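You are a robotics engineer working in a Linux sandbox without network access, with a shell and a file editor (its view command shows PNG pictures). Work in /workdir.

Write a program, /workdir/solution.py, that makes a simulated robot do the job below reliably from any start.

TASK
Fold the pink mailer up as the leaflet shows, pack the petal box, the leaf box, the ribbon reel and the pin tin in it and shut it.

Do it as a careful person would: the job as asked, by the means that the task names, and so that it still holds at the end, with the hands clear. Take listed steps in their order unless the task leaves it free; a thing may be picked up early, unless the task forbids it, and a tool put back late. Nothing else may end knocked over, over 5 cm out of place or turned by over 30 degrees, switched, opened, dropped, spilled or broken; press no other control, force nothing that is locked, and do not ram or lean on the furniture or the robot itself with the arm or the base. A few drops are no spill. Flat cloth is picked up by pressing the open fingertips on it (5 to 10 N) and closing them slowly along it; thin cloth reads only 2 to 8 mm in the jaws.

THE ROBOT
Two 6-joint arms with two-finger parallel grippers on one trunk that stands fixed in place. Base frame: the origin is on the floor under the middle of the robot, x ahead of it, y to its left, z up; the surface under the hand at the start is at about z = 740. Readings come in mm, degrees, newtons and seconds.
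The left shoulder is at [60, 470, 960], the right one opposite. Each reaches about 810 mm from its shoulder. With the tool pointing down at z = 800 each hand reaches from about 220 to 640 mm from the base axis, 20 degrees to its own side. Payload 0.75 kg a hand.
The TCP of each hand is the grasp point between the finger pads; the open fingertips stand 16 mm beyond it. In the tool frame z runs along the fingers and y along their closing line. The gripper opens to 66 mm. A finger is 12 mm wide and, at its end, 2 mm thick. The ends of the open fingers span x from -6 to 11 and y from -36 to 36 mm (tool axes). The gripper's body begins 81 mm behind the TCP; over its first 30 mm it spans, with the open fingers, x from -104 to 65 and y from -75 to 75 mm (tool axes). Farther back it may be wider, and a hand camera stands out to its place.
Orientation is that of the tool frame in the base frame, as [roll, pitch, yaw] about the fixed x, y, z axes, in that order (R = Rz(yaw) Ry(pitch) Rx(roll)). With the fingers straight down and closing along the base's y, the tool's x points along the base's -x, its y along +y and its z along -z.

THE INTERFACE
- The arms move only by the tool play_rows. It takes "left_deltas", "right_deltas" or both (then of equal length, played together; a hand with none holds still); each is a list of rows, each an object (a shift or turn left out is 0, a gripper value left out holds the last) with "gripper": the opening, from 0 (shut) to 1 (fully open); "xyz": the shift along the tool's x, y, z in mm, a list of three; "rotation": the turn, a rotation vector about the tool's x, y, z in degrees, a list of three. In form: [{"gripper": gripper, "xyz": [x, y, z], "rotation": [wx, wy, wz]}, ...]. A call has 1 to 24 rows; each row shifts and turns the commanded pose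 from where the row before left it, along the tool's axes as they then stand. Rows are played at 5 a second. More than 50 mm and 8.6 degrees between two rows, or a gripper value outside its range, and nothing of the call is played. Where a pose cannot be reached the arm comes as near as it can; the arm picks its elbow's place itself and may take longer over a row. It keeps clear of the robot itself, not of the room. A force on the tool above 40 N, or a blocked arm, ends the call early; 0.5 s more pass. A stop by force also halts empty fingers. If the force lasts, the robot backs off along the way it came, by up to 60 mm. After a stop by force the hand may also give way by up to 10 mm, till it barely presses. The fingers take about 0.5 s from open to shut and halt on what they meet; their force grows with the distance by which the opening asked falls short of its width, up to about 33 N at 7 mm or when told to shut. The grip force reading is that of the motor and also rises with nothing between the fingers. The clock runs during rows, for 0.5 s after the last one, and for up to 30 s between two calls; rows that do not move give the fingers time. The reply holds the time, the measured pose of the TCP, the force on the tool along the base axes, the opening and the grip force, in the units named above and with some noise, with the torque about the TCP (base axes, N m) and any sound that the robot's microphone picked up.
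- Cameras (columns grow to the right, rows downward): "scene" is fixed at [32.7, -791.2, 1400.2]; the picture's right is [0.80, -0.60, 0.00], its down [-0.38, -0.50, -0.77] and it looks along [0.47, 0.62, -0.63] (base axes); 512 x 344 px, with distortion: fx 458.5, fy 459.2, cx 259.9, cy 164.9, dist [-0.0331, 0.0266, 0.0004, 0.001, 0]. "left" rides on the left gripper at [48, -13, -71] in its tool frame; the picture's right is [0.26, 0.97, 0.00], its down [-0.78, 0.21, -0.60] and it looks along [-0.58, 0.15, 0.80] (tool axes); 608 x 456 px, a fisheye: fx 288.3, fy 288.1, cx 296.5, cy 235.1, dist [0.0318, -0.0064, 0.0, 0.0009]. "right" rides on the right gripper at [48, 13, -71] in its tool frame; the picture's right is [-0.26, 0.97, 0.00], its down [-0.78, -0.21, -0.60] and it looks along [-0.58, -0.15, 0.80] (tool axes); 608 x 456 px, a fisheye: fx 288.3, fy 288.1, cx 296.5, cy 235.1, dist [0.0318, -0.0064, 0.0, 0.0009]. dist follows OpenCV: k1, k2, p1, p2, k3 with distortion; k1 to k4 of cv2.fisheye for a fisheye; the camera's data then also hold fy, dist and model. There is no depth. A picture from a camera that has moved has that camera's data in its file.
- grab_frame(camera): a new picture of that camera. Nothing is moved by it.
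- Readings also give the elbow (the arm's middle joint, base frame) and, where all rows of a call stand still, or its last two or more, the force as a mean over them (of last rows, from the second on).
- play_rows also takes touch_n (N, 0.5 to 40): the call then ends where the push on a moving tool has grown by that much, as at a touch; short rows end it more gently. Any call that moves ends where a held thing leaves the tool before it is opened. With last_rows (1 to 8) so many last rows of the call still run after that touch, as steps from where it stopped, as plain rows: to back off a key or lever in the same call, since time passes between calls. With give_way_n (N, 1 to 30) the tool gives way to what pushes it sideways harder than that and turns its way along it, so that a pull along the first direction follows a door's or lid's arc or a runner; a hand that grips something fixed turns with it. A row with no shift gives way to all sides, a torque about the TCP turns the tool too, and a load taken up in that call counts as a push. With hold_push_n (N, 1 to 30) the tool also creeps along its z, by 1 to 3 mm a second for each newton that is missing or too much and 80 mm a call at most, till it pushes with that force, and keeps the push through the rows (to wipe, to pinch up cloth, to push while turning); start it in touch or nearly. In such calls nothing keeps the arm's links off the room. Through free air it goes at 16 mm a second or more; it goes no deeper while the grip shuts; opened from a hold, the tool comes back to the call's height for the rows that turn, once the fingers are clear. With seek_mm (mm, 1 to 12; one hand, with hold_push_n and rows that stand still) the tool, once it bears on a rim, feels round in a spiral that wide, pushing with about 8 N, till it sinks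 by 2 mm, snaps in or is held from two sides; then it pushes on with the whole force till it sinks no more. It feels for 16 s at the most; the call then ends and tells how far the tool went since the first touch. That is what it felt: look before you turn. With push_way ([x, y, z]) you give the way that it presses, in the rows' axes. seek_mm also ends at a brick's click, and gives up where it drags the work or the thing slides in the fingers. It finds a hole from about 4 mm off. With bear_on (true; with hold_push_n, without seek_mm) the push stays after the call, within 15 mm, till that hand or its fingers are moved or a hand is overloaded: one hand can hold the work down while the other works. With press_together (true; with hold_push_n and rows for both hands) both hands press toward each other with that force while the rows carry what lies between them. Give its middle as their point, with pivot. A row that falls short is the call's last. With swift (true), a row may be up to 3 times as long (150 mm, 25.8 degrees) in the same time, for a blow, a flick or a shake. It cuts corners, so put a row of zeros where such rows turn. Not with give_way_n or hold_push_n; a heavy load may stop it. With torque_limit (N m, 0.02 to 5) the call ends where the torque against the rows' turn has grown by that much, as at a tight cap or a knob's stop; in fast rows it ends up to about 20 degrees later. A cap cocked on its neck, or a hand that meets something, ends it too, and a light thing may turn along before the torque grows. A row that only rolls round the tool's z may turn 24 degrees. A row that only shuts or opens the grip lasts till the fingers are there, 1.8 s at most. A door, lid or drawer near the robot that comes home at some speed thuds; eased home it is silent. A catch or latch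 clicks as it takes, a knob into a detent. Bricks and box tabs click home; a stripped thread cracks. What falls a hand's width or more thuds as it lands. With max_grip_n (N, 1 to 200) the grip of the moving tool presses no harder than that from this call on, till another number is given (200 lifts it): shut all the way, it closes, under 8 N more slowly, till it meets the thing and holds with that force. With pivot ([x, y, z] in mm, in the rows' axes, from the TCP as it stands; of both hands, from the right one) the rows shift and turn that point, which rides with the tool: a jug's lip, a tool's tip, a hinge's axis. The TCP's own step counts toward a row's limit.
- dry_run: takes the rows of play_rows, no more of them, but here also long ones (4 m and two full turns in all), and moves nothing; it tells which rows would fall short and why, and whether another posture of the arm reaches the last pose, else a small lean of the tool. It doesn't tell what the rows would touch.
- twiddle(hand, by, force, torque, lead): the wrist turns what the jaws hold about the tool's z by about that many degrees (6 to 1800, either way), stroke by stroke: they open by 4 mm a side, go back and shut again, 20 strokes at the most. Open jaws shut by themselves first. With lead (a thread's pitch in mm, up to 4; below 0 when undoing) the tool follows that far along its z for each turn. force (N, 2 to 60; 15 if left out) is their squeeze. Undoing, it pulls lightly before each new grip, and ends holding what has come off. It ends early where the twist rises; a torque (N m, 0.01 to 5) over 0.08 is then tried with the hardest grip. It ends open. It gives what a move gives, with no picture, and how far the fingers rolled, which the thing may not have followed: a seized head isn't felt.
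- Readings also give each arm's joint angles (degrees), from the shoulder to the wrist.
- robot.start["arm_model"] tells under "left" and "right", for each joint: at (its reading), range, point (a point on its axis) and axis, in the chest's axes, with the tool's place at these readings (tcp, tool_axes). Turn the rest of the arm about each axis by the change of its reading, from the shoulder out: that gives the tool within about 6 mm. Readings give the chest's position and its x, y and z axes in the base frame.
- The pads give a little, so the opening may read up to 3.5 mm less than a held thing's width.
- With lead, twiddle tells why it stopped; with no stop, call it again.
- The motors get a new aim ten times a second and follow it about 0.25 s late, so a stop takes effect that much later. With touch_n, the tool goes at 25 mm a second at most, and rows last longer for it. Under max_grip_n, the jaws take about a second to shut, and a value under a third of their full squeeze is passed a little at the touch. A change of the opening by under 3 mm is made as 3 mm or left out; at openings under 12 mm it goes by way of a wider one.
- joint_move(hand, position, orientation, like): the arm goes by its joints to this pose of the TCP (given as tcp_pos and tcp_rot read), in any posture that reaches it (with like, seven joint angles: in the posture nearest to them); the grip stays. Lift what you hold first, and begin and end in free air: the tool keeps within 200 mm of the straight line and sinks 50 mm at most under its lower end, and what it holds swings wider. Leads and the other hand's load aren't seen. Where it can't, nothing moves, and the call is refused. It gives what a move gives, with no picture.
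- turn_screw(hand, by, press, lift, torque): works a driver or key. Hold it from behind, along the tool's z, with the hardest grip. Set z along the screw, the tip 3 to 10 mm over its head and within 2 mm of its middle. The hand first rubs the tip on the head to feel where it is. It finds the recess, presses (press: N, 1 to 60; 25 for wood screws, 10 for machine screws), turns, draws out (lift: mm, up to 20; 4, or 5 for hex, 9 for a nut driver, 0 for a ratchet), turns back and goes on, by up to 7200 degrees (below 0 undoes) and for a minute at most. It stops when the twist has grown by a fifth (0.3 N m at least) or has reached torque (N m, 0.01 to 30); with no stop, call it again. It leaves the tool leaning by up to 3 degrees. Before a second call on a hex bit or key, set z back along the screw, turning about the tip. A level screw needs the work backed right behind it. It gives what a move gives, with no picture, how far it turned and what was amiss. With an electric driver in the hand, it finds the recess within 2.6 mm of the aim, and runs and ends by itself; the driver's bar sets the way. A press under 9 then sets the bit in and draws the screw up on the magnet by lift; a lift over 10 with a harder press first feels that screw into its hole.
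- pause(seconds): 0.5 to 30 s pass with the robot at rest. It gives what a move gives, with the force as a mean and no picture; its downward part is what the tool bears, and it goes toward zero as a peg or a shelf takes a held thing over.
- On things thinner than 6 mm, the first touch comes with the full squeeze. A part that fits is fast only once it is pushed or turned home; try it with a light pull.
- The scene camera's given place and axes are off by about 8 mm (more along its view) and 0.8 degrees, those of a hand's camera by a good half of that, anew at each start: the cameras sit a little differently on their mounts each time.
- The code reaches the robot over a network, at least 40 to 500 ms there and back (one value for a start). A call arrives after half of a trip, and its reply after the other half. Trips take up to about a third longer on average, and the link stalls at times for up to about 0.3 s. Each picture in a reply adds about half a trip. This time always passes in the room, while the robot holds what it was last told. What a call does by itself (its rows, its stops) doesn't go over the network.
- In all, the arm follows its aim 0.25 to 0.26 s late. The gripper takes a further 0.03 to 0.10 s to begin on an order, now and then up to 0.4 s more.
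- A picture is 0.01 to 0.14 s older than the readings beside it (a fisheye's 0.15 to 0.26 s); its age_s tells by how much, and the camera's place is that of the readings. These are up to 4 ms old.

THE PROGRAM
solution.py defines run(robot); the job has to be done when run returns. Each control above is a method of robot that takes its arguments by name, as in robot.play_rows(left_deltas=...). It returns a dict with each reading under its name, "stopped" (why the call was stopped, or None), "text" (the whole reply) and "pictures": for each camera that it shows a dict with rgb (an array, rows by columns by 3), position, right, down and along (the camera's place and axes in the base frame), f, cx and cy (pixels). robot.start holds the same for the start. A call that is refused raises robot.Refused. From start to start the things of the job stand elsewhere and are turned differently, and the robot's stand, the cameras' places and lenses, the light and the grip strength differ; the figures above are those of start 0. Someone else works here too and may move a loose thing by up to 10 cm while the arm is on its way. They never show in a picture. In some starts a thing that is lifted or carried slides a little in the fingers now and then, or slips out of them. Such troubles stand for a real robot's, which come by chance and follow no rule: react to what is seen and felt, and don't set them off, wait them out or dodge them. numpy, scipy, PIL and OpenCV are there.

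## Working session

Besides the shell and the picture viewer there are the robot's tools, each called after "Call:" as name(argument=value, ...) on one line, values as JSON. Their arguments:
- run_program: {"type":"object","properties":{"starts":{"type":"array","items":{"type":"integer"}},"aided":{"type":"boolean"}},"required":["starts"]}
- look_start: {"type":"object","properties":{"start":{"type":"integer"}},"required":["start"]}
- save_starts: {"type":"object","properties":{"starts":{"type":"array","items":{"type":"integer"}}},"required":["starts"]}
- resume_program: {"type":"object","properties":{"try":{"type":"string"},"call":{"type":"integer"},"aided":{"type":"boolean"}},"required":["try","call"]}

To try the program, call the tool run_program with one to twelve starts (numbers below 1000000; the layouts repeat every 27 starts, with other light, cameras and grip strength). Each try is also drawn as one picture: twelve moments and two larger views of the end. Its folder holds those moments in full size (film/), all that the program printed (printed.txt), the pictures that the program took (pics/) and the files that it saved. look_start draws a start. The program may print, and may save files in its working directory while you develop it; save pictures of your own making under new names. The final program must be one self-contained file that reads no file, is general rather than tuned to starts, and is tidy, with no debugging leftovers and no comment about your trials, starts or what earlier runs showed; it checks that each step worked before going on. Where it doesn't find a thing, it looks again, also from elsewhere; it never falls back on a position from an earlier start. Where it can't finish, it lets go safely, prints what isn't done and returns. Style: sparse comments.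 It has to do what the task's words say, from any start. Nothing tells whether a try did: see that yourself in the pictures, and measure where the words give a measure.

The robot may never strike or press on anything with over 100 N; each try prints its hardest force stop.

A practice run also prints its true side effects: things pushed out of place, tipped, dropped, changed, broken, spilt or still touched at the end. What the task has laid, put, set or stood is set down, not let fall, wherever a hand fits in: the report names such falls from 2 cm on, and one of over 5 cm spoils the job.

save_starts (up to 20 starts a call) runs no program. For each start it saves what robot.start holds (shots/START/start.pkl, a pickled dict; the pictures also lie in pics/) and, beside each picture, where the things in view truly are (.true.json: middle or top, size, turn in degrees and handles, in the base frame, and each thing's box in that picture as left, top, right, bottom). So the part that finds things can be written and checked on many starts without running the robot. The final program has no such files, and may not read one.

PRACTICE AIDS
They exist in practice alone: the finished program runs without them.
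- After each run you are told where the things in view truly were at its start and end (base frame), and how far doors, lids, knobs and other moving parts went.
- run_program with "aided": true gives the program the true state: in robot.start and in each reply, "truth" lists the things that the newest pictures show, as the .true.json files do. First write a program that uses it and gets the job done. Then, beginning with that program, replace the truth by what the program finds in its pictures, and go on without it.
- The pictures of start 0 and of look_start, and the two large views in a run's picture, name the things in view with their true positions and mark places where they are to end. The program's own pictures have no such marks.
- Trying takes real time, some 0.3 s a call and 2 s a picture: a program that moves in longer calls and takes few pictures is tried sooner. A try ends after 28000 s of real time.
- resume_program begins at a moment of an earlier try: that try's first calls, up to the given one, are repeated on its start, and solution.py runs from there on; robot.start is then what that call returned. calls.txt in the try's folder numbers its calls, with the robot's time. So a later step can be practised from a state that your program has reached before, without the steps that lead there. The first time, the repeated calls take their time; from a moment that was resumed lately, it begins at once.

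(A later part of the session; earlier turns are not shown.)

```bash
cd /workdir && ls && wc -l src/* && cat build.py && cat src/k_walls.py
```

```text
build.py
ed.py
exp
fake.py
lg.py
mont.py
old
pics
plan.py
runs
shots
show.py
shs.py
solution.py
src
start0
t1.py
t2.py
t3.py
t4.py
t5.py
tr.py
util.py
v
viz.py
   180 src/a_math.py
   296 src/b_arms.py
   186 src/c_model.py
   115 src/d_calib.py
    69 src/e_space.py
   296 src/f_sight.py
   184 src/g_moves.py
    41 src/h_folds.py
    88 src/i_start.py
   196 src/j_things.py
   377 src/k_walls.py
   215 src/l_lid.py
    22 src/z_run.py
  2265 total
import sys, glob, base64, pickle
src=''.join(open(f).read() for f in sorted(glob.glob('/workdir/src/[a-z]_*.py')))
if len(sys.argv)>1:
    src+=open('/workdir/exp/dev.py').read()
    for a in sys.argv[1:]:
        if a=='dev': continue
        if ':' in a and a[0].isdigit():
            run,n=a.split(':'); ck=pickle.load(open(glob.glob(f'/workdir/runs/{run}*/cks.pkl')[0],'rb'))[int(n)]
            src+='\nCK=%r\n'%base64.b64encode(ck).decode()
        elif '=' in a: src+='\n'+a+'\n'
        else: src+='\n'+open(a).read()
compile(src,'solution.py','exec'); open('/workdir/solution.py','w').write(src)


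# ---------------------------------------------------------------- raising the front and back walls

PADS = [(x * s, y) for s in (1, -1) for x, y in ((110, -80), (110, 80), (118, 0), (55, 165))] + [(0, 185), (0, -80)]


def flat_station(bench):
    """Where the blank lies best for its long walls: across the robot, the front wall toward one arm."""
    s = 1 if abs(wrap(bench.mailer.state['yaw'] + 165)) < abs(wrap(bench.mailer.state['yaw'] + 15)) else -1
    return vec(np.clip(bench.table.edge + 170, 315, 380), 50 * s, -90 - 75 * s)


def slide(start, goal, count=13):
    """Places from start to goal, keeping toward the robot for as long as may be."""
    way = vec(*(goal - start)[:2], wrap(goal[2] - start[2]))
    return [start + way * (t * t if way[0] > 0 else t * (2 - t), t, t) for t in np.linspace(0, 1, count)]


def near(mailer, goal, shift, turn):
    return norm((mailer.place - goal)[:2]) < shift and abs(wrap(mailer.place[2] - goal[2])) < turn


def drag(bench, goal, force=8):
    """Slides the flat blank with a fingertip of each hand pressed on it."""
    body, mailer, places = bench.body, bench.mailer, slide(bench.mailer.place, goal)
    turns = {arm: leaning((0, 25 * arm.side), (-1, 0)) for arm in bench.arms}
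    for count in (13, 9, 6, 4):
        ways = {pad: np.array([Mailer(*place).at(*pad, 2) for place in places[:count]]) for pad in PADS}
        left, right = ({pad: way for pad, way in ways.items() if way[:, 0].min() > bench.table.edge + 25
                        and ease(arm, [(way[0] + EZ * 45, turns[arm])] + [(p, turns[arm]) for p in way], 0) > 0}.values()
                       for arm in bench.arms)
        apart, *pair = max((((a - b)[:, 1].min() + 0.3 * norm(a[0] - b[0]), a, b) for a in left for b in right
                            if (a - b)[:, 1].min() > 90), key=lambda option: option[0], default=(0,))
        if apart:
            break
    else:
        raise Failed('the blank is out of reach')
    plans = {}
    for arm in bench.arms:
        bench.park(arm)
    for arm, way in zip(bench.arms, pair):
        bench.press(arm, way[0] + EZ, turns[arm], force)
        plans[arm] = [(arm.joints_for(a + (b - a) * t, turns[arm], arm.aim), 0, force * (0.3 * (b - a) / max(norm(b - a), 3) - EZ))
                      for a, b in zip(way, way[1:]) for t in (0.33, 0.67, 1)]
    body.play(plans, rest=1)
    mailer.state.update(zip(POSE, places[count - 1]))
    bench.expect(shift=12, turn=5)
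    for arm in bench.arms:
        bench.let_go(arm, 0, EZ * 50)
    bench.park(bench.right)
    bench.look(bench.left)


def best_crease(bench, arm, name, alongs, poses):
    options = [Crease(bench.mailer, name, along, camera) for along in alongs for camera in (1, -1)]
    return max(options, key=lambda crease: ease(arm, poses(crease)))


def pry(bench, arm, name, depth):
    """Lifts the edge of a flat panel: one fingertip pins the card before the crease, the other rubs the edge up."""
    body, lean, start = bench.body, 27, (87, 87, 85.5, 88)[bench.retry % 4]

    def rocked(crease, anchor, angle, width):
        return anchor + crease.ray(angle - 90) * width / 2, crease.tool(angle)

    def poses(crease):
        return [rocked(crease, crease.at(0, depth + 4 - OPEN, -CARD / 2), angle, OPEN) for angle in (start, 100, 90 + lean)]

    crease = best_crease(bench, arm, name, (-30, 30), poses)
    p, R = poses(crease)[0]
    bench.park(bench.other(arm))
    bench.approach(arm, (p, R), EZ * 45, EZ * 6, OPEN, 1.2)
    body.move(arm, p - EZ * 2, speed=20, push=-3 * EZ)
    body.play({arm: arm.stay(1, (OPEN + depth + 6) / 2) + arm.stay(2, depth + 6)})
    outward = np.sign(R[:, 1] @ crease.out)
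    arm.lever = -outward * 20
    body.stay(arm, 3, push=-15 * EZ - 1.5 * crease.out)
    body.stay(arm, 6, grip=depth - 8, max_grip_n=10)
    arm.lever = -outward * arm.width / 2
    anchor = arm.target()[0] - crease.ray(start - 90) * arm.width / 2
    body.play({arm: [(arm.joints_for(*rocked(crease, anchor, angle, arm.width), arm.aim), arm.grip, arm.push)
                     for angle in np.linspace(start, 90 + lean, 24)[1:]]}, rest=10)
    body.stay(arm, 3, grip=OPEN, max_grip_n=200)
    bench.let_go(arm, OPEN, crease.ray(70) * 45)
    bench.expect({name: (5, 6)}, 8, 3)
    bench.look(arm, name, focus=bench.mailer.local(crease.origin)[:2] * 0.7)


def hook(bench, arm, crease, angle, depth, wrist, floor):
    """Sets the outer fingertip down before a panel's lifted edge. Gives its place under the edge and its way there."""
    edge, way = crease.at(angle, depth, CARD / 2), crease.ray(wrist - 5.6)
    height = crease.plane(edge)[1]
    tip = edge - way * (height - np.clip(height - 5, floor, 2.5)) / way[2]
    pose = crease.outer_finger(tip, wrist, 30)
    bench.approach(arm, pose, edge - tip + crease.out * 15 + EZ * 35, crease.out * 12 + EZ * 4, 30, 1.2)
    bench.body.move(arm, pose[0] + crease.out * 10, speed=20)
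    return tip, way


def raise_front(bench, arm):
    body, mailer, other, wrist = bench.body, bench.mailer, bench.other(arm), 52
    angle = mailer.state['front']
    if angle < 2.5:
        return pry(bench, arm, 'front', 53.2)

    def finger(crease, p):
        return crease.outer_finger(p, wrist, 30)

    def arc(start, end):
        return [finger(crease, crease.at(t, 41, CARD / 2)) for t in np.linspace(start, end, 2 + int(abs(end - start) / 12))[1:]]

    crease = best_crease(bench, arm, 'front', (-30, 30), lambda c: [finger(c, c.at(t, 43)) for t in (5, 90, 160)])
    bench.park(arm)
    bench.press(other, *mailer.hand_pose((0, 15, 3), (0, 42), (arm.side, 0)), 16)
    if angle < 22:
        tip, way = hook(bench, arm, crease, angle, 53.2, wrist, -0.5)
        under = norm(crease.at(angle, 53.2, CARD / 2) - tip)
        body.move(arm, *finger(crease, tip), speed=30, push=-2 * crease.out)
        body.play({arm: arm.line([finger(crease, crease.at(t, 53.2, CARD / 2) - way * k) for t, k in (
            (angle + 8, under + 1), (max(28, angle + 14), (under + 13) / 2), (42, 12))], 30, push=2 * crease.ray(120))})
        angle = 42
    else:
        angle -= 14
        bench.approach(arm, finger(crease, crease.at(angle, 41, CARD / 2)), crease.ray(wrist) * 50, NO_PUSH, 30, 2)
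    for top in (100, 130, 151):
        body.play({arm: arm.line(arc(angle, top), 50, push=crease.ray(top + 90) * min(0.06 * top, 8))}, rest=2)
        angle = top
    body.pause(12)
    body.play({arm: arm.line(arc(angle, 70), 50, push=NO_PUSH)})
    body.move(arm, arm.target()[0] + crease.ray(60) * 40)
    bench.expect({'front': (88, 30), 'left front ear': (-8, 12), 'right front ear': (-8, 12)})
    bench.let_go(other, 0, EZ * 45 + mailer.R[:, 1] * 20)
    bench.park(other)
    bench.look(arm, 'front')


def raise_back(bench, arm):
    """Slips a finger under the lid, pinches it and folds the back wall by it; the lid stays bent open."""
    body, mailer, other, wrist = bench.body, bench.mailer, bench.other(arm), 55
    angle, s = mailer.state['back'], other.side
    if angle < 30 and mailer.state['flap'] + angle < 2.5:
        return pry(bench, arm, 'flap', 47.8)

    def pinch(angle, lid):
        return crease.at(angle, WALL_H) + crease.ray(lid) * 69, crease.tool(lid)

    def arc(start, end):
        return [pinch(t, min(t, wrist)) for t in np.linspace(start, end, 2 + int(abs(end - start) / 10))[1:]]

    flap = best_crease(bench, arm, 'flap', (0,), lambda c: [c.outer_finger(c.at(t, 45), w, 30) for t, w in ((5, 60), (90, 100))])
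    crease = Crease(mailer, 'back', 0)
    crease.camera = flap.camera
    bench.park(arm)
    bench.press(other, *mailer.hand_pose((-45 * s, -12, 3), (-14 * s, -14), (s, 0)), 16)
    if angle < 30:
        tip, _ = hook(bench, arm, flap, mailer.state['flap'], 47.8, 60, 0.5)
        body.move(arm, tip - 2 * crease.out + flap.ray(150) * 15, speed=30)
        body.play({arm: arm.line([crease.outer_finger(crease.at(t, r, CARD / 2), w, 30) for t, r, w in (
            (6, 196, 52), (12, 190, 42), (18, 175, 36), (21, 150, 33), (22, 122, 32))], 50)})
        angle = 24
        body.move(arm, crease.at(angle, 122), crease.tool(30), speed=30, grip=0, rest=3)
    else:
        p, R = pinch(angle, angle + mailer.state['lid'])
        bench.approach(arm, (p, R), -R[:, 2] * 105, -R[:, 2] * 90, 55)
        body.move(arm, p, speed=50)
        body.stay(arm, 4, grip=0)
    if arm.width > 0.8:
        for top in (top for top in (55, 90, 130, 160) if top > angle):
            push = crease.ray(top + 90) * min(0.06 * top, 8) - 2 * crease.ray(top)
            body.play({arm: arm.line(arc(angle, top), 40, push=push)}, rest=2)
            angle = top
        body.pause(20)
        body.play({arm: arm.line(arc(angle, 90), 40, push=NO_PUSH)}, rest=1)
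        bench.expect({'back': (86, 15), 'lid': (-51, 15), 'left back ear': (-25, 15), 'right back ear': (-25, 15),
                      'left wing': (1, 3), 'right wing': (1, 3), 'flap': (None, 4), 'front': (None, 4)})
    else:
        bench.expect({name: (None, 8) for name in ('back', 'lid', 'flap')})
    bench.let_go(arm, 60, crease.ray(50) * 100)
    bench.let_go(other, 0, EZ * 70)
    bench.park(other)
    bench.look(arm, 'back', 'lid', focus=(0, 50))


def raise_walls(bench):
    mailer, station = bench.mailer, flat_station(bench)
    state, front = mailer.state, bench.left if station[1] > 0 else bench.right
    back = bench.other(front)

    def in_place():
        return state['front'] > 20 or near(mailer, station, *((22, 8) if state['flap'] < 2.5 else (50, 15)))

    bench.work_through(
        ('turn the blank', in_place, partial(drag, bench, station)),
        ('lift the flap', lambda: state['flap'] >= 2.5 or state['front'] > 20, partial(pry, bench, back, 'flap', 47.8), 'flap'),
        ('raise the front wall', lambda: state['front'] > 72, partial(raise_front, bench, front), 'front'),
        ('raise the back wall', lambda: state['back'] > 68, partial(raise_back, bench, back), 'back', 'lid', 'flap'), tries=10)


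# ---------------------------------------------------------------- the side walls

def hold_front(bench, arm):
    """Pinches the front wall and carries the mailer by it to where both arms reach its sides."""
    body, mailer, s = bench.body, bench.mailer, arm.side

    def pinch(z, place):
        return Mailer(*place).hand_pose((-55 * s, -HALF_W - 1, z), (-28 * s, 0), (s, 0))

    p, R = pinch(22, mailer.place)
    p = p + mailer.R[:, 1] * 35 * sin(mailer.state['front'] - 90)
    bench.park(bench.other(arm))
    bench.approach(arm, (p, R), -R[:, 2] * 60, -R[:, 2] * 42, 35)
    body.move(arm, *pinch(22, mailer.place), speed=40)
    body.stay(arm, 4, grip=0)
    if arm.width < 0.8:
        raise Failed('the front wall was missed')
    if not near(mailer, BOX_STATION, 12, 5):
        body.play({arm: arm.line([pinch(40, place) for place in slide(mailer.place, BOX_STATION, 9)], 60)}, free=True)
        mailer.state.update(zip(POSE, BOX_STATION))
        body.settle(arm)
        body.move(arm, *pinch(22, mailer.place), speed=30, push=-3 * EZ)
    body.stay(arm, 3, push=-12 * EZ)
    bench.holder = arm
    bench.expect({'front': (90, 3), 'back': (None, 3), 'lid': (None, 3), arm.hand + ' front ear': (None, 10),
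                  arm.hand + ' back ear': (None, 5)}, 8, 4)


def hold_side(bench, arm):
    body = bench.body
    crease = side_crease(bench, arm)
    p = crease.origin - crease.out * 3 + EZ * 22
    bench.approach(arm, (p, crease.tool(90)), EZ * 55, EZ * 40, 36, 2)
    body.move(arm, p, speed=40)
    body.stay(arm, 4, grip=0)
    body.stay(arm, 3, push=-12 * EZ)
    if arm.width < 4:
        raise Failed('the side wall was missed')
    if bench.holder:
        bench.let_go(bench.holder, 30)
    bench.holder = arm
    bench.expect()


def side_crease(bench, arm):
    crease = Crease(bench.mailer, arm.hand + ' outer', 0)
    crease.camera = -bench.mailer.R[:, 1]
    return crease


def locked(bench, arm):
    return bench.mailer.state[arm.hand + ' outer'] > 64


def steady(bench, arm):
    """Has the other hand hold the mailer for this one."""
    other = bench.other(arm)
    if bench.holder is not other:
        (hold_side if locked(bench, other) else hold_front)(bench, other)
        bench.look(arm, 'back', arm.hand + ' back ear', arm.hand + ' front ear')


def fold_ear(bench, arm, end):
    steady(bench, arm)
    body, mailer, name = bench.body, bench.mailer, f'{arm.hand} {end} ear'
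    s, e, start = -arm.side, 1 if end == 'back' else -1, mailer.state[name] - 28

    def pose(t):
        lean = s * np.interp(t, (-30, 90, 170), (38, 22, 0)), -e * np.interp(t, (80, 170), (0, 22))
        return mailer.hand_pose((s * (EAR_X + 40 * cos(t)), e * (HALF_W - 40 * sin(t)), 13), lean, (-s, 0))

    def push(t):
        return mailer.R @ vec(-s * sin(t), -e * cos(t), 0) * np.clip(t / 60, 0.5, 2.6)

    p, R = pose(start)
    bench.approach(arm, (p, R), -R[:, 2] * 60, -R[:, 2] * 12, 0, 2)
    body.play({arm: arm.follow([(pose(t), 0, push(t)) for t in np.linspace(start, 160, 15)], 50)}, rest=2)
    body.pause(6)
    body.play({arm: arm.line([pose(t) for t in (145, 130, 120)], 50, push=NO_PUSH)})
    body.move(arm, arm.target()[0] + EZ * 60)
    bench.expect({name: (98, 30), 'back': (None, 7)})
    bench.look(arm, name, 'back')


def trim_back(bench, arm):
    """Brings the back wall upright by its ear."""
    steady(bench, arm)
    body, mailer, name = bench.body, bench.mailer, arm.hand + ' back ear'
    crease = Crease(mailer, 'back', -84 * arm.side)
    p = crease.at(mailer.state['back'], 28, -32)
    bench.approach(arm, (p, frame(-EZ, x=-mailer.R[:, 1])), EZ * 50, EZ * 30, 35)
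    body.move(arm, p, speed=40)
    body.stay(arm, 3, grip=0)
    body.move(arm, crease.at(92, 28, -32), speed=20, push=7 * crease.ray(230), rest=4)
    bench.let_go(arm, 25, EZ * 60)
    bench.expect({'back': (86, 6), name: (93, 6)})
    bench.look(arm, name, 'back')


def roll(bench, arm):
    """Raises the outer wall, rolls the inner one over the ears and clicks its tabs into the floor."""
    steady(bench, arm)
    body, mailer, holder, crease = bench.body, bench.mailer, bench.holder, side_crease(bench, arm)
    outer, top, inner = (mailer.state[arm.hand + part] for part in (' outer', ' top', ' inner'))

    def fingers(which, u, z, wrist, width):
        return crease.origin + crease.out * u + EZ * z + which * crease.ray(wrist - 90) * width / 2, crease.tool(wrist)

    def go(which, stations, push):
        push = crease.out * push[0] + EZ * push[1]
        body.play({arm: arm.follow([(fingers(which, *station), station[3], push) for station in stations])}, rest=2)

    if outer < 15:
        bench.approach(arm, fingers(1, 130, 3, 48, 0), crease.out * 5 + EZ * 37, NO_PUSH, 0, 2)
        p, R = holder.target()
        body.stay(holder, 2, push=NO_PUSH)
        body.move(holder, p + EZ * 25, rot(crease.axis * 4) @ R, speed=40)
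        body.play({arm: arm.line([fingers(1, u, z, 48, 0) for u, z in ((92, 3), (90, 22))], 50)})
        body.move(holder, p, R, speed=30, push=-3 * EZ)
        body.stay(holder, 3, push=-12 * EZ)
    elif top + inner < 60:
        bench.approach(arm, fingers(1, 92 * cos(outer - 8), 92 * sin(outer - 8), 48, 0), crease.out * 30 + EZ * 15, NO_PUSH, 0, 3)
    if outer < 15 or top + inner < 60:
        go(1, [(92 * cos(t), 92 * sin(t), 48, 0) for t in (25, 40, 55, 70, 75) if t > outer - 5], (-1, 1))
        go(1, [(12, 89, 48, 0), (-8, 86, 48, 20)], (-2, 0))
    else:
        bench.approach(arm, fingers(-1, 50 * cos(outer - 14), 50 * sin(outer - 14), 48, 56), crease.ray(48) * 50, NO_PUSH, 56, 2)
        go(-1, [(44 * cos(t), 44 * sin(t), 48, 56) for t in (55, 70)], (-1, 0))
    go(-1, [(3, 42, wrist, 48) for wrist in (48, 60, 75)] + [(3, 40, 90, 48)], (-1, -2))
    go(-1, [(2, 22, 90, 34), (2, 20, 90, 26)], (0, -2))
    go(-1, [(1.4, 20, 90, 18), (1.4, 20, 90, 11)], (0, 0))
    seat(bench, arm)


def seat(bench, arm):
    """Squeezes the double wall that stands between the fingers and leans it inward until its tabs click."""
    body, crease, clicks = bench.body, side_crease(bench, arm), bench.body.clicks
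    outer, top, inner = (arm.hand + part for part in (' outer', ' top', ' inner'))
    body.stay(arm, 5, grip=0, push=-5 * EZ)
    p = arm.target()[0]
    for wrist in (100, 105, 109):
        if body.clicks < clicks + 2:
            body.move(arm, p - EZ, crease.tool(wrist), speed=30, rest=2)
    body.move(arm, p, crease.tool(90), speed=30, push=-8 * EZ, rest=2)
    bench.let_go(arm, 30)
    bench.expect({outer: (89.5, 30), top: (81, 0), inner: (98, 0)})
    bench.expect({arm.hand + ear: (89.5, 0) for ear in (' front ear', ' back ear')})
    bench.look(arm, outer)
    if not locked(bench, arm):
        bench.expect({top: (52, 12), inner: (56, 15), outer: (None, 8)})
        bench.expect({arm.hand + ear: (98, 8) for ear in (' front ear', ' back ear')})
        bench.look(arm, outer)
        return
    bench.expect({outer: (89.5, 0)})
    for y in (0, -28, 28):
        if y == 0 or body.clicks < clicks + 2:
            bench.press(arm, *bench.mailer.hand_pose((-82 * arm.side, y, 56), (-10 * arm.side, 0), (arm.side, 0)), 17)
            bench.let_go(arm, 0, EZ * 40)


def side_steps(bench, arm):
    state, side = bench.mailer.state, arm.hand + ' '
    for end in ('back', 'front'):
        name = side + end + ' ear'
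        yield f'fold in the {name}', lambda name=name: state[name] > 82, partial(fold_ear, bench, arm, end), name, 'front', 'back'
    yield 'bring the back wall upright', lambda: state['back'] > 82 or locked(bench, arm), partial(trim_back, bench, arm), 'back'
    yield f'lock the {side}wall', partial(locked, bench, arm), partial(roll, bench, arm), side + 'outer', side + 'top', side + 'inner'


def build_sides(bench):
    first = bench.right if bench.mailer.state['yaw'] < -90 else bench.left
    bench.work_through(*side_steps(bench, first), *side_steps(bench, bench.other(first)))
    if bench.holder:
        arm = bench.holder
        bench.park(bench.other(arm))
        bench.let_go(arm, 30)
        bench.expect({'front': (89.5, 0), 'back': (88.5, 1.5), 'lid': (None, 4)}, 8, 4)
        bench.look(arm, 'lid')
```

```bash
cd /workdir && cat src/a_math.py src/b_arms.py
```

```text
"""Folds the pink mailer, packs the four things in it and shuts it. Lengths in mm, angles in degrees."""
from functools import partial

import cv2
import numpy as np
from scipy.ndimage import gaussian_filter1d, map_coordinates
from scipy.optimize import least_squares
from scipy.spatial import ConvexHull
from scipy.spatial.transform import Rotation

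EX, EY, EZ = np.eye(3)
HANDS = ('left', 'right')
SIDE = {'left': 1.0, 'right': -1.0}
TABLE = 740.0


class Failed(Exception):
    pass


def vec(*v):
    return np.array(v, float)


def norm(v):
    return float(np.linalg.norm(v))


def unit(v):
    return np.asarray(v, float) / norm(v)


def sin(a):
    return np.sin(np.radians(a))


def cos(a):
    return np.cos(np.radians(a))


def wrap(a, period=360):
    return (a + period / 2) % period - period / 2


def heading(v):
    return float(np.degrees(np.arctan2(v[1], v[0])))


def rot_x(a):
    c, s = cos(a), sin(a)
    return np.array([[1, 0, 0], [0, c, -s], [0, s, c]])


def rot_y(a):
    c, s = cos(a), sin(a)
    return np.array([[c, 0, s], [0, 1, 0], [-s, 0, c]])


def rot_z(a):
    c, s = cos(a), sin(a)
    return np.array([[c, -s, 0], [s, c, 0], [0, 0, 1]])


def rot(v):
    return cv2.Rodrigues(np.radians(np.asarray(v, float)))[0]


def rotvec(R):
    return Rotation.from_matrix(R).as_rotvec(degrees=True)


def frame(z, x=None, y=None):
    z = unit(z)
    y = unit(np.cross(z, x)) if y is None else unit(np.cross(z, np.cross(y, z)))
    return np.stack([np.cross(y, z), y, z], 1)


def leaning(lean, camera):
    """The tool pointing down, its wrist leaning by so many degrees toward x and y, its camera toward a side."""
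    return frame(rot(vec(-lean[1], lean[0], 0)) @ -EZ, x=vec(*camera, 0))


def blend(a, b, t):
    return a[0] + (b[0] - a[0]) * t, a[1] @ rot(rotvec(a[1].T @ b[1]) * t)


# ---------------------------------------------------------------- kinematics

UPPER = vec(59.55, 0, 300)
FOREARM, WRIST_TO_TCP = 300.0, 199.7
LOW = vec(-175, -104, 2, -175, -105, -175)
HIGH = vec(175, 70, 178, 175, 126, 175)
TOOL = rot_y(90)


def shoulder(hand):
    return vec(60, 470 * SIDE[hand], 960)


def chain(hand, q):
    m, base = -SIDE[hand], shoulder(hand)
    waist = rot_z(m * q[0])
    elbow = base + waist @ rot_y(q[1]) @ UPPER
    fore = waist @ rot_y(q[1] + q[2] - 90)
    wrist = elbow + fore[:, 0] * FOREARM
    rolled = fore @ rot_x(m * q[3])
    bent = rolled @ rot_y(q[4])
    R = bent @ rot_x(m * q[5]) @ TOOL
    axes = np.array([m * EZ, waist[:, 1], waist[:, 1], m * fore[:, 0], rolled[:, 1], m * bent[:, 0]])
    return wrist + R[:, 2] * WRIST_TO_TCP, R, axes, np.array([base, base, elbow, wrist, wrist, wrist])


def forward(hand, q):
    return chain(hand, q)[:2]


def jacobian(hand, q, point=None):
    p, _, axes, points = chain(hand, q)
    return np.vstack([np.cross(axes, (p if point is None else point) - points).T, axes.T])


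def inverse(hand, p, R, near=None):
    m, w = -SIDE[hand], p - R[:, 2] * WRIST_TO_TCP - shoulder(hand)
    upper, lean = norm(UPPER), heading(UPPER[[2, 0]])
    c = (w @ w - upper ** 2 - FOREARM ** 2) / (2 * upper * FOREARM)
    if abs(c) > 1:
        return None
    bend = np.degrees(np.arccos(c))
    lift = heading([w[2], norm(w[:2])]) - heading([upper + FOREARM * c, FOREARM * sin(bend)]) - lean
    M = (rot_z(heading(w)) @ rot_y(lift + bend + lean - 90)).T @ R @ TOOL.T
    q = vec(m * heading(w), lift, bend + lean, m * heading([-M[2, 0], M[1, 0]]),
            np.degrees(np.arccos(np.clip(M[0, 0], -1, 1))), m * heading([M[0, 2], M[0, 1]]))
    if near is None:
        return q
    both = [q, q * [1, 1, 1, 1, -1, 1] + [0, 0, 0, 180, 0, 180]]
    for s in both:
        s[[3, 5]] = near[[3, 5]] + wrap(s[[3, 5]] - near[[3, 5]])
    return min(both, key=lambda s: np.abs(s - near)[3:].sum())


# ---------------------------------------------------------------- cameras

class Camera:
    def __init__(self, picture):
        self.rgb = np.ascontiguousarray(picture['rgb'][..., :3])
        self.p = np.array(picture['position'], float)
        u, _, v = np.linalg.svd(np.stack([picture['right'], picture['down'], picture['along']], 1))
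        self.R = u @ v
        self.f = vec(picture['f'], picture.get('fy', picture['f']))
        self.c = vec(picture['cx'], picture['cy'])
        self.k = np.array(picture.get('dist', [0] * 5), float)
        self.fisheye = picture.get('model') == 'fisheye'
        self.size = vec(self.rgb.shape[1], self.rgb.shape[0])

    def project(self, points):
        X, k = (points - self.p) @ self.R, self.k
        r = np.hypot(X[..., 0], X[..., 1]) + 1e-9
        if self.fisheye:
            t = np.arctan2(r, X[..., 2])
            u = np.minimum(t * t, 2.5)
            return X[..., :2] * (t * (1 + u * (k[0] + u * (k[1] + u * (k[2] + u * k[3])))) / r)[..., None] * self.f + self.c
        z = np.maximum(X[..., 2], r * 0.7)
        x, y = X[..., 0] / z, X[..., 1] / z
        u = x * x + y * y
        g = 1 + u * (k[0] + u * (k[1] + u * k[4]))
        return np.stack([x * g + 2 * k[2] * x * y + k[3] * (u + 2 * x * x),
                         y * g + k[2] * (u + 2 * y * y) + 2 * k[3] * x * y], -1) * self.f + self.c

    def ray(self, pixels):
        d, k = (np.asarray(pixels, float) - self.c) / self.f, self.k
        t = r = np.linalg.norm(d, axis=-1) + 1e-9
        for _ in range(8):
            u = t * t
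            t = r / (1 + u * (k[0] + u * (k[1] + u * (k[2] + u * k[3] if self.fisheye else k[4]))))
        a = t if self.fisheye else np.arctan(t)
        return np.concatenate([d * (np.sin(a) / r)[..., None], np.cos(a)[..., None]], -1) @ self.R.T

    def on_plane(self, pixels, z):
        d = self.ray(pixels)
        return self.p + d * ((z - self.p[2]) / np.minimum(d[..., 2], -1e-3))[..., None]


# ---------------------------------------------------------------- arms

TIP = vec(3.4, 0, 16)
OPEN = 66.0
STIFFNESS = vec(60, 265, 227, 10, 37, 10.4)


def read_pose(reply, hand):
    return vec(*reply[hand + '_tcp_pos']), Rotation.from_euler('xyz', reply[hand + '_tcp_rot'], degrees=True).as_matrix()


class Droop:
    """Learns how far each joint rests from its command: a constant, gravity, friction and a local remainder."""

    def __init__(self):
        self.x = np.array([[0] * 6, [0, 0.6, 0.4, 0, 0, 0], [0.3, 0.47, 0.33, 0.2, 0.05, 0.2], [0] * 6], float).T
        self.P = np.array([np.diag(vec(0.15, a, 0.15, 0.12) ** 2) for a in (0.01, 0.2, 0.25, 1, 0.6, 1)])

    @staticmethod
    def terms(hand, q, lag):
        p, R = forward(hand, q)
        lever = -jacobian(hand, q, p + R @ vec(-20, 0, -110))[2] / 300
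        return np.stack([np.ones(6), lever, -lag, np.ones(6)], 1)

    def forget(self, turn):
        keep = np.exp(-np.abs(turn).max() / 10)
        self.x[:, 3] *= keep
        self.P[:, 3] *= keep
        self.P[:, :, 3] *= keep
        self.P[:, 3, 3] += (1 - keep ** 2) * 0.12 ** 2

    def learn(self, terms, miss, valid):
        for j in np.flatnonzero(valid & (np.abs(miss) < 1.5)):
            self.P[j, 3, 3] += 0.05 ** 2
            gain = self.P[j] @ terms[j] / (terms[j] @ self.P[j] @ terms[j] + 0.05 ** 2)
            self.x[j] += gain * miss[j]
            self.P[j] -= np.outer(gain, terms[j] @ self.P[j])


class Arm:
    """One arm. Its poses are those of the point between the fingertips, corrected by the calibration."""

    def __init__(self, hand, start):
        self.hand, self.side = hand, SIDE[hand]
        self.offset = np.zeros(6)
        self.adrift = True
        self.read(start)
        camera = Camera(start['pictures'][hand])
        p, R = self.reading
        self.mount = R.T @ (camera.p - p), R.T @ camera.R
        self.droop = Droop()
        self.grip = self.width
        self.anchor(self.reading)

    def read(self, reply):
        self.reading = read_pose(reply, self.hand)
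        rough = np.delete(np.array(reply[self.hand + '_joint angles'], float), 2)
        p, R = forward(self.hand, rough)
        J = jacobian(self.hand, rough) * np.r_[[np.pi / 180] * 3, 1, 1, 1][:, None]
        weight = vec(10, 10, 10, 25, 25, 25)
        miss = np.r_[self.reading[0] - p, rotvec(self.reading[1] @ R.T)]
        A = J * weight[:, None]
        self.q = rough + np.linalg.solve(A.T @ A + np.eye(6) * 25 ** 2, A.T @ (miss * weight))
        self.width = reply[self.hand + '_grip_width']
        self.force = vec(*reply[self.hand + '_ft_force'])

    def anchor(self, pose):
        self.command = pose
        self.aim = self.q.copy()
        self.lag = np.zeros(6)
        self.push = np.zeros(3)
        self.lever = 0.0

    def sag(self, q):
        return (Droop.terms(self.hand, q, self.lag) * self.droop.x).sum(1)

    def learn(self, before):
        miss = self.q - self.aim
        dragged = ((self.q - before) * self.lag > 0.06) | (miss * self.lag < 0)
        self.droop.learn(Droop.terms(self.hand, self.aim, self.lag), miss, dragged & (np.abs(self.lag) > 0.95))

    def pose_at(self, q):
        p, R = forward(self.hand, q + self.offset)
        return p + R @ TIP, R

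    def pose(self):
        return self.pose_at(self.q)

    def target(self):
        return self.pose_at(self.aim)

    def joints_for(self, p, R, near=None):
        q = inverse(self.hand, p - R @ TIP, R, None if near is None else near + self.offset)
        if q is None:
            return None
        q = q - self.offset
        return q if (q > LOW + 3).all() and (q < HIGH - 3).all() and q[2] > 22 else None

    def place_camera(self, camera, q):
        p, R = forward(self.hand, q + self.offset)
        camera.p, camera.R = p + R @ self.mount[0], R @ self.mount[1]
        camera.slip, camera.play = np.zeros(6), vec(1.2, 1.2, 1.2, 0.35, 0.35, 0.35)

    def command_for(self, q, push):
        """The pose to ask for to get to joints q: ahead of them by the joints' friction and by the push wanted."""
        self.lag = np.clip(self.lag + (q - self.aim) / 0.12, -1, 1)
        self.droop.forget(q - self.aim)
        self.aim, self.push = q, push
        p, R = self.pose_at(q)
        torque = jacobian(self.hand, q, p + R[:, 1] * self.lever)[:3].T @ push / 1000
        return forward(self.hand, q - self.sag(q) + np.degrees(torque / STIFFNESS))

    def row(self, pose, grip):
        (p0, R0), (p, R) = self.command, pose
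        row = {'xyz': (R0.T @ (p - p0)).tolist(), 'rotation': rotvec(R0.T @ R).tolist()}
        if abs(grip - self.grip) > 0.01:
            row['gripper'] = float(np.clip(grip / OPEN, 0, 1))
        self.command, self.grip = pose, grip
        return row

    def line(self, poses, speed=100, grip=None, push=None):
        """Steps of 0.2 s along straight lines through the poses."""
        steps, q, a = [], self.aim, self.target()
        for b in poses:
            b = np.asarray(b[0], float), a[1] if b[1] is None else b[1]
            n = max(norm(b[0] - a[0]) / (0.2 * speed), norm(rotvec(a[1].T @ b[1])) / min(6.5, 1.5 + 0.05 * speed))
            n, t = max(1, int(np.ceil(n - 0.01))), 0.0
            while t < 1 - 1e-6:
                dt = min(1 / n, 1 - t)
                while True:
                    new = self.joints_for(*blend(a, b, t + dt), q)
                    if new is None:
                        raise Failed(f'the {self.hand} arm cannot reach {np.round(b[0])}')
                    if np.abs(new - q).max() < 11 or dt < 0.02 / n:
                        break
                    dt /= 2
                q, t = new, t + dt
                steps.append(q)
            a = b
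        last = ([self.aim] + steps)[-2]
        if np.abs(q - last).max() > 0.5:
            steps[-1:] = [last + (q - last) * t for t in (0.6, 0.88, 1)]
        return self.dress(steps, grip, push)

    def follow(self, stations, speed=45):
        """Steps through stations of pose, opening and push, all three changing evenly."""
        steps, (a, grip, push), q = [], (self.target(), self.grip, self.push), self.aim
        for b, new_grip, new_push in stations:
            n = max(1, int(np.ceil(max(norm(b[0] - a[0]) / (0.2 * speed), norm(rotvec(a[1].T @ b[1])) / 4, abs(new_grip - grip) / 8))))
            for t in np.arange(1, n + 1) / n:
                q = self.joints_for(*blend(a, b, t), q)
                if q is None:
                    raise Failed(f'the {self.hand} arm cannot reach {np.round(b[0])}')
                steps.append((q, grip + (new_grip - grip) * t, push + (new_push - push) * t))
            a, grip, push = b, new_grip, new_push
        return steps

    def swing(self, goal, speed=150, grip=None):
        """Steps along a straight line in the joints."""
        path = [self.pose_at(self.aim + (goal - self.aim) * t) for t in np.linspace(0, 1, 13)]
        n = max(max(norm(b[0] - a[0]) / (0.2 * speed), norm(rotvec(a[1].T @ b[1])) / 6.5) for a, b in zip(path, path[1:]))
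        n = max(1, int(np.ceil(max(n * 12, np.abs(goal - self.aim).max() / 10))))
        share = np.r_[np.arange(1, n), n - 0.4, n - 0.12, n] / n
        return self.dress([self.aim + (goal - self.aim) * t for t in share], grip, None)

    def dress(self, steps, grip, push):
        push = self.push if push is None else np.asarray(push, float)
        return [(q, self.grip if grip is None else grip, self.push + (push - self.push) * (i + 1) / len(steps))
                for i, q in enumerate(steps)]

    def stay(self, n=1, grip=None, push=None):
        return self.dress([self.aim] * n, grip, push)


class Body:
    """Both arms and the cameras."""

    def __init__(self, robot):
        self.robot = robot
        self.arms = {hand: Arm(hand, robot.start) for hand in HANDS}
        self.left, self.right = self.arms['left'], self.arms['right']
        self.reply, self.clicks = robot.start, 0

    def take(self, reply):
        self.reply = reply
        self.clicks += str(reply.get('heard', '')).count('click')
        for arm in self.arms.values():
            arm.read(reply)

    def command(self, arm, pose, like):
        angles = Rotation.from_matrix(pose[1]).as_euler('xyz', degrees=True)
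        try:
            self.take(self.robot.joint_move(hand=arm.hand, position=pose[0].tolist(), orientation=angles.tolist(),
                                            like=np.insert(like, 2, 0).tolist()))
        except self.robot.Refused as refusal:
            raise Failed(f'a move was refused: {refusal}') from None
        arm.command = pose

    def resume(self, arm, pose):
        try:
            self.command(arm, pose, arm.q)
        except Failed:
            arm.command, arm.adrift = arm.reading, True

    def jump(self, arm, q):
        self.command(arm, forward(arm.hand, q), q)
        arm.anchor(arm.command)
        arm.adrift = False

    def play(self, plans, rest=0, free=False, **options):
        """Plays the arms' steps together. Free moves, which touch nothing, teach the droop."""
        before, aims = {arm: arm.q for arm in plans}, []
        for i in range(max(len(steps) for steps in plans.values()) + rest):
            steps = {arm: steps[min(i, len(steps) - 1)] for arm, steps in plans.items()}
            aims.append({arm: (arm.command_for(q, push), grip) for arm, (q, grip, push) in steps.items()})
        while aims:
            rows, done = {arm: [] for arm in aims[0]}, []
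            for aim in aims:
                legs = {arm: (arm.command, pose) for arm, (pose, _) in aim.items()}
                parts = 1 + int(max(max(norm(b[0] - a[0]) / 49, norm(rotvec(a[1].T @ b[1])) / 8.4) for a, b in legs.values()))
                if len(done) + parts > 24:
                    break
                done += [done[-1] + 1 if done else 1] * parts
                for arm, (a, b) in legs.items():
                    rows[arm] += [arm.row(blend(a, b, (k + 1) / parts), aim[arm][1]) for k in range(parts)]
            idle = [arm for arm in self.arms.values() if arm not in plans]
            self.take(self.robot.play_rows(**{arm.hand + '_deltas': r for arm, r in rows.items()}, **options))
            stop = self.reply['stopped'] or ''
            if 'left the tool' in stop:
                # A stop sets both arms' commands to where the arms are, so they are given their commands anew.
                aims = aims[done[int(stop.split()[3]) - 1] - 1:]
                aims = [{**{arm: (arm.command, arm.grip) for arm in idle}, **aim} for aim in aims]
                for arm in idle:
                    self.resume(arm, arm.reading)
                for arm in plans:
                    self.resume(arm, aims[0][arm][0])
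                    arm.grip = -1.0
                aims = aims[1:] or aims
            elif stop or any('out of reach' in key for key in self.reply):
                for arm in self.arms.values() if stop else plans:
                    arm.anchor(arm.reading)
                    arm.adrift = True
                raise Failed(f'a move ended early: {stop or "out of reach"}')
            else:
                aims = aims[done[-1]:]
        for arm in plans if free else ():
            if not arm.adrift and norm(arm.force) < 18:
                arm.learn(before[arm])

    def move(self, arm, p, R=None, speed=100, grip=None, push=None, **options):
        self.play({arm: arm.line([(p, R)], speed, grip, push)}, **options)

    def stay(self, arm, rows, grip=None, push=None, **options):
        self.play({arm: arm.stay(rows, grip, push)}, **options)

    def pause(self, seconds):
        self.take(self.robot.pause(seconds=seconds))

    def settle(self, *arms, within=1.2, tries=4):
        """Works off what the joints' friction has left of the way to the target."""
        for _ in range(tries):
            plans = {}
            for arm in arms:
                if norm(arm.pose()[0] - arm.target()[0]) < within or norm(arm.force) > 18:
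                    continue
                miss = arm.aim - arm.q
                lever = np.linalg.norm(jacobian(arm.hand, arm.q)[:3], axis=0) * np.pi / 180
                off = np.abs(miss) * np.maximum(lever, 1) > 0.4 * within
                arm.lag = np.where(off, np.sign(miss), arm.lag)
                plans[arm] = arm.stay(1)
            if not plans:
                break
            self.play(plans, free=True)

    def insist(self, *arms, within=1.5, most=7, tries=2):
        """Pushes harder, within a limit, where a load keeps the fingertips from their target."""
        for _ in range(tries):
            plans = {}
            for arm in arms:
                miss = arm.target()[0] - arm.pose()[0]
                if norm(miss) > within:
                    J = jacobian(arm.hand, arm.aim, arm.target()[0])[:3]
                    push = arm.push + 0.7 * np.linalg.solve(J @ (J / STIFFNESS).T / 1000 + 0.3 * np.eye(3), miss)
                    plans[arm] = arm.stay(2, push=push * min(1, most / norm(push)))
            if not plans:
                break
            self.play(plans)

    def picture(self, name):
        camera = Camera(self.robot.grab_frame(camera=name)['pictures'][name])
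        if name in self.arms:
            camera.arm, camera.q = self.arms[name], self.arms[name].q.copy()
            camera.arm.place_camera(camera, camera.q)
        return camera
```

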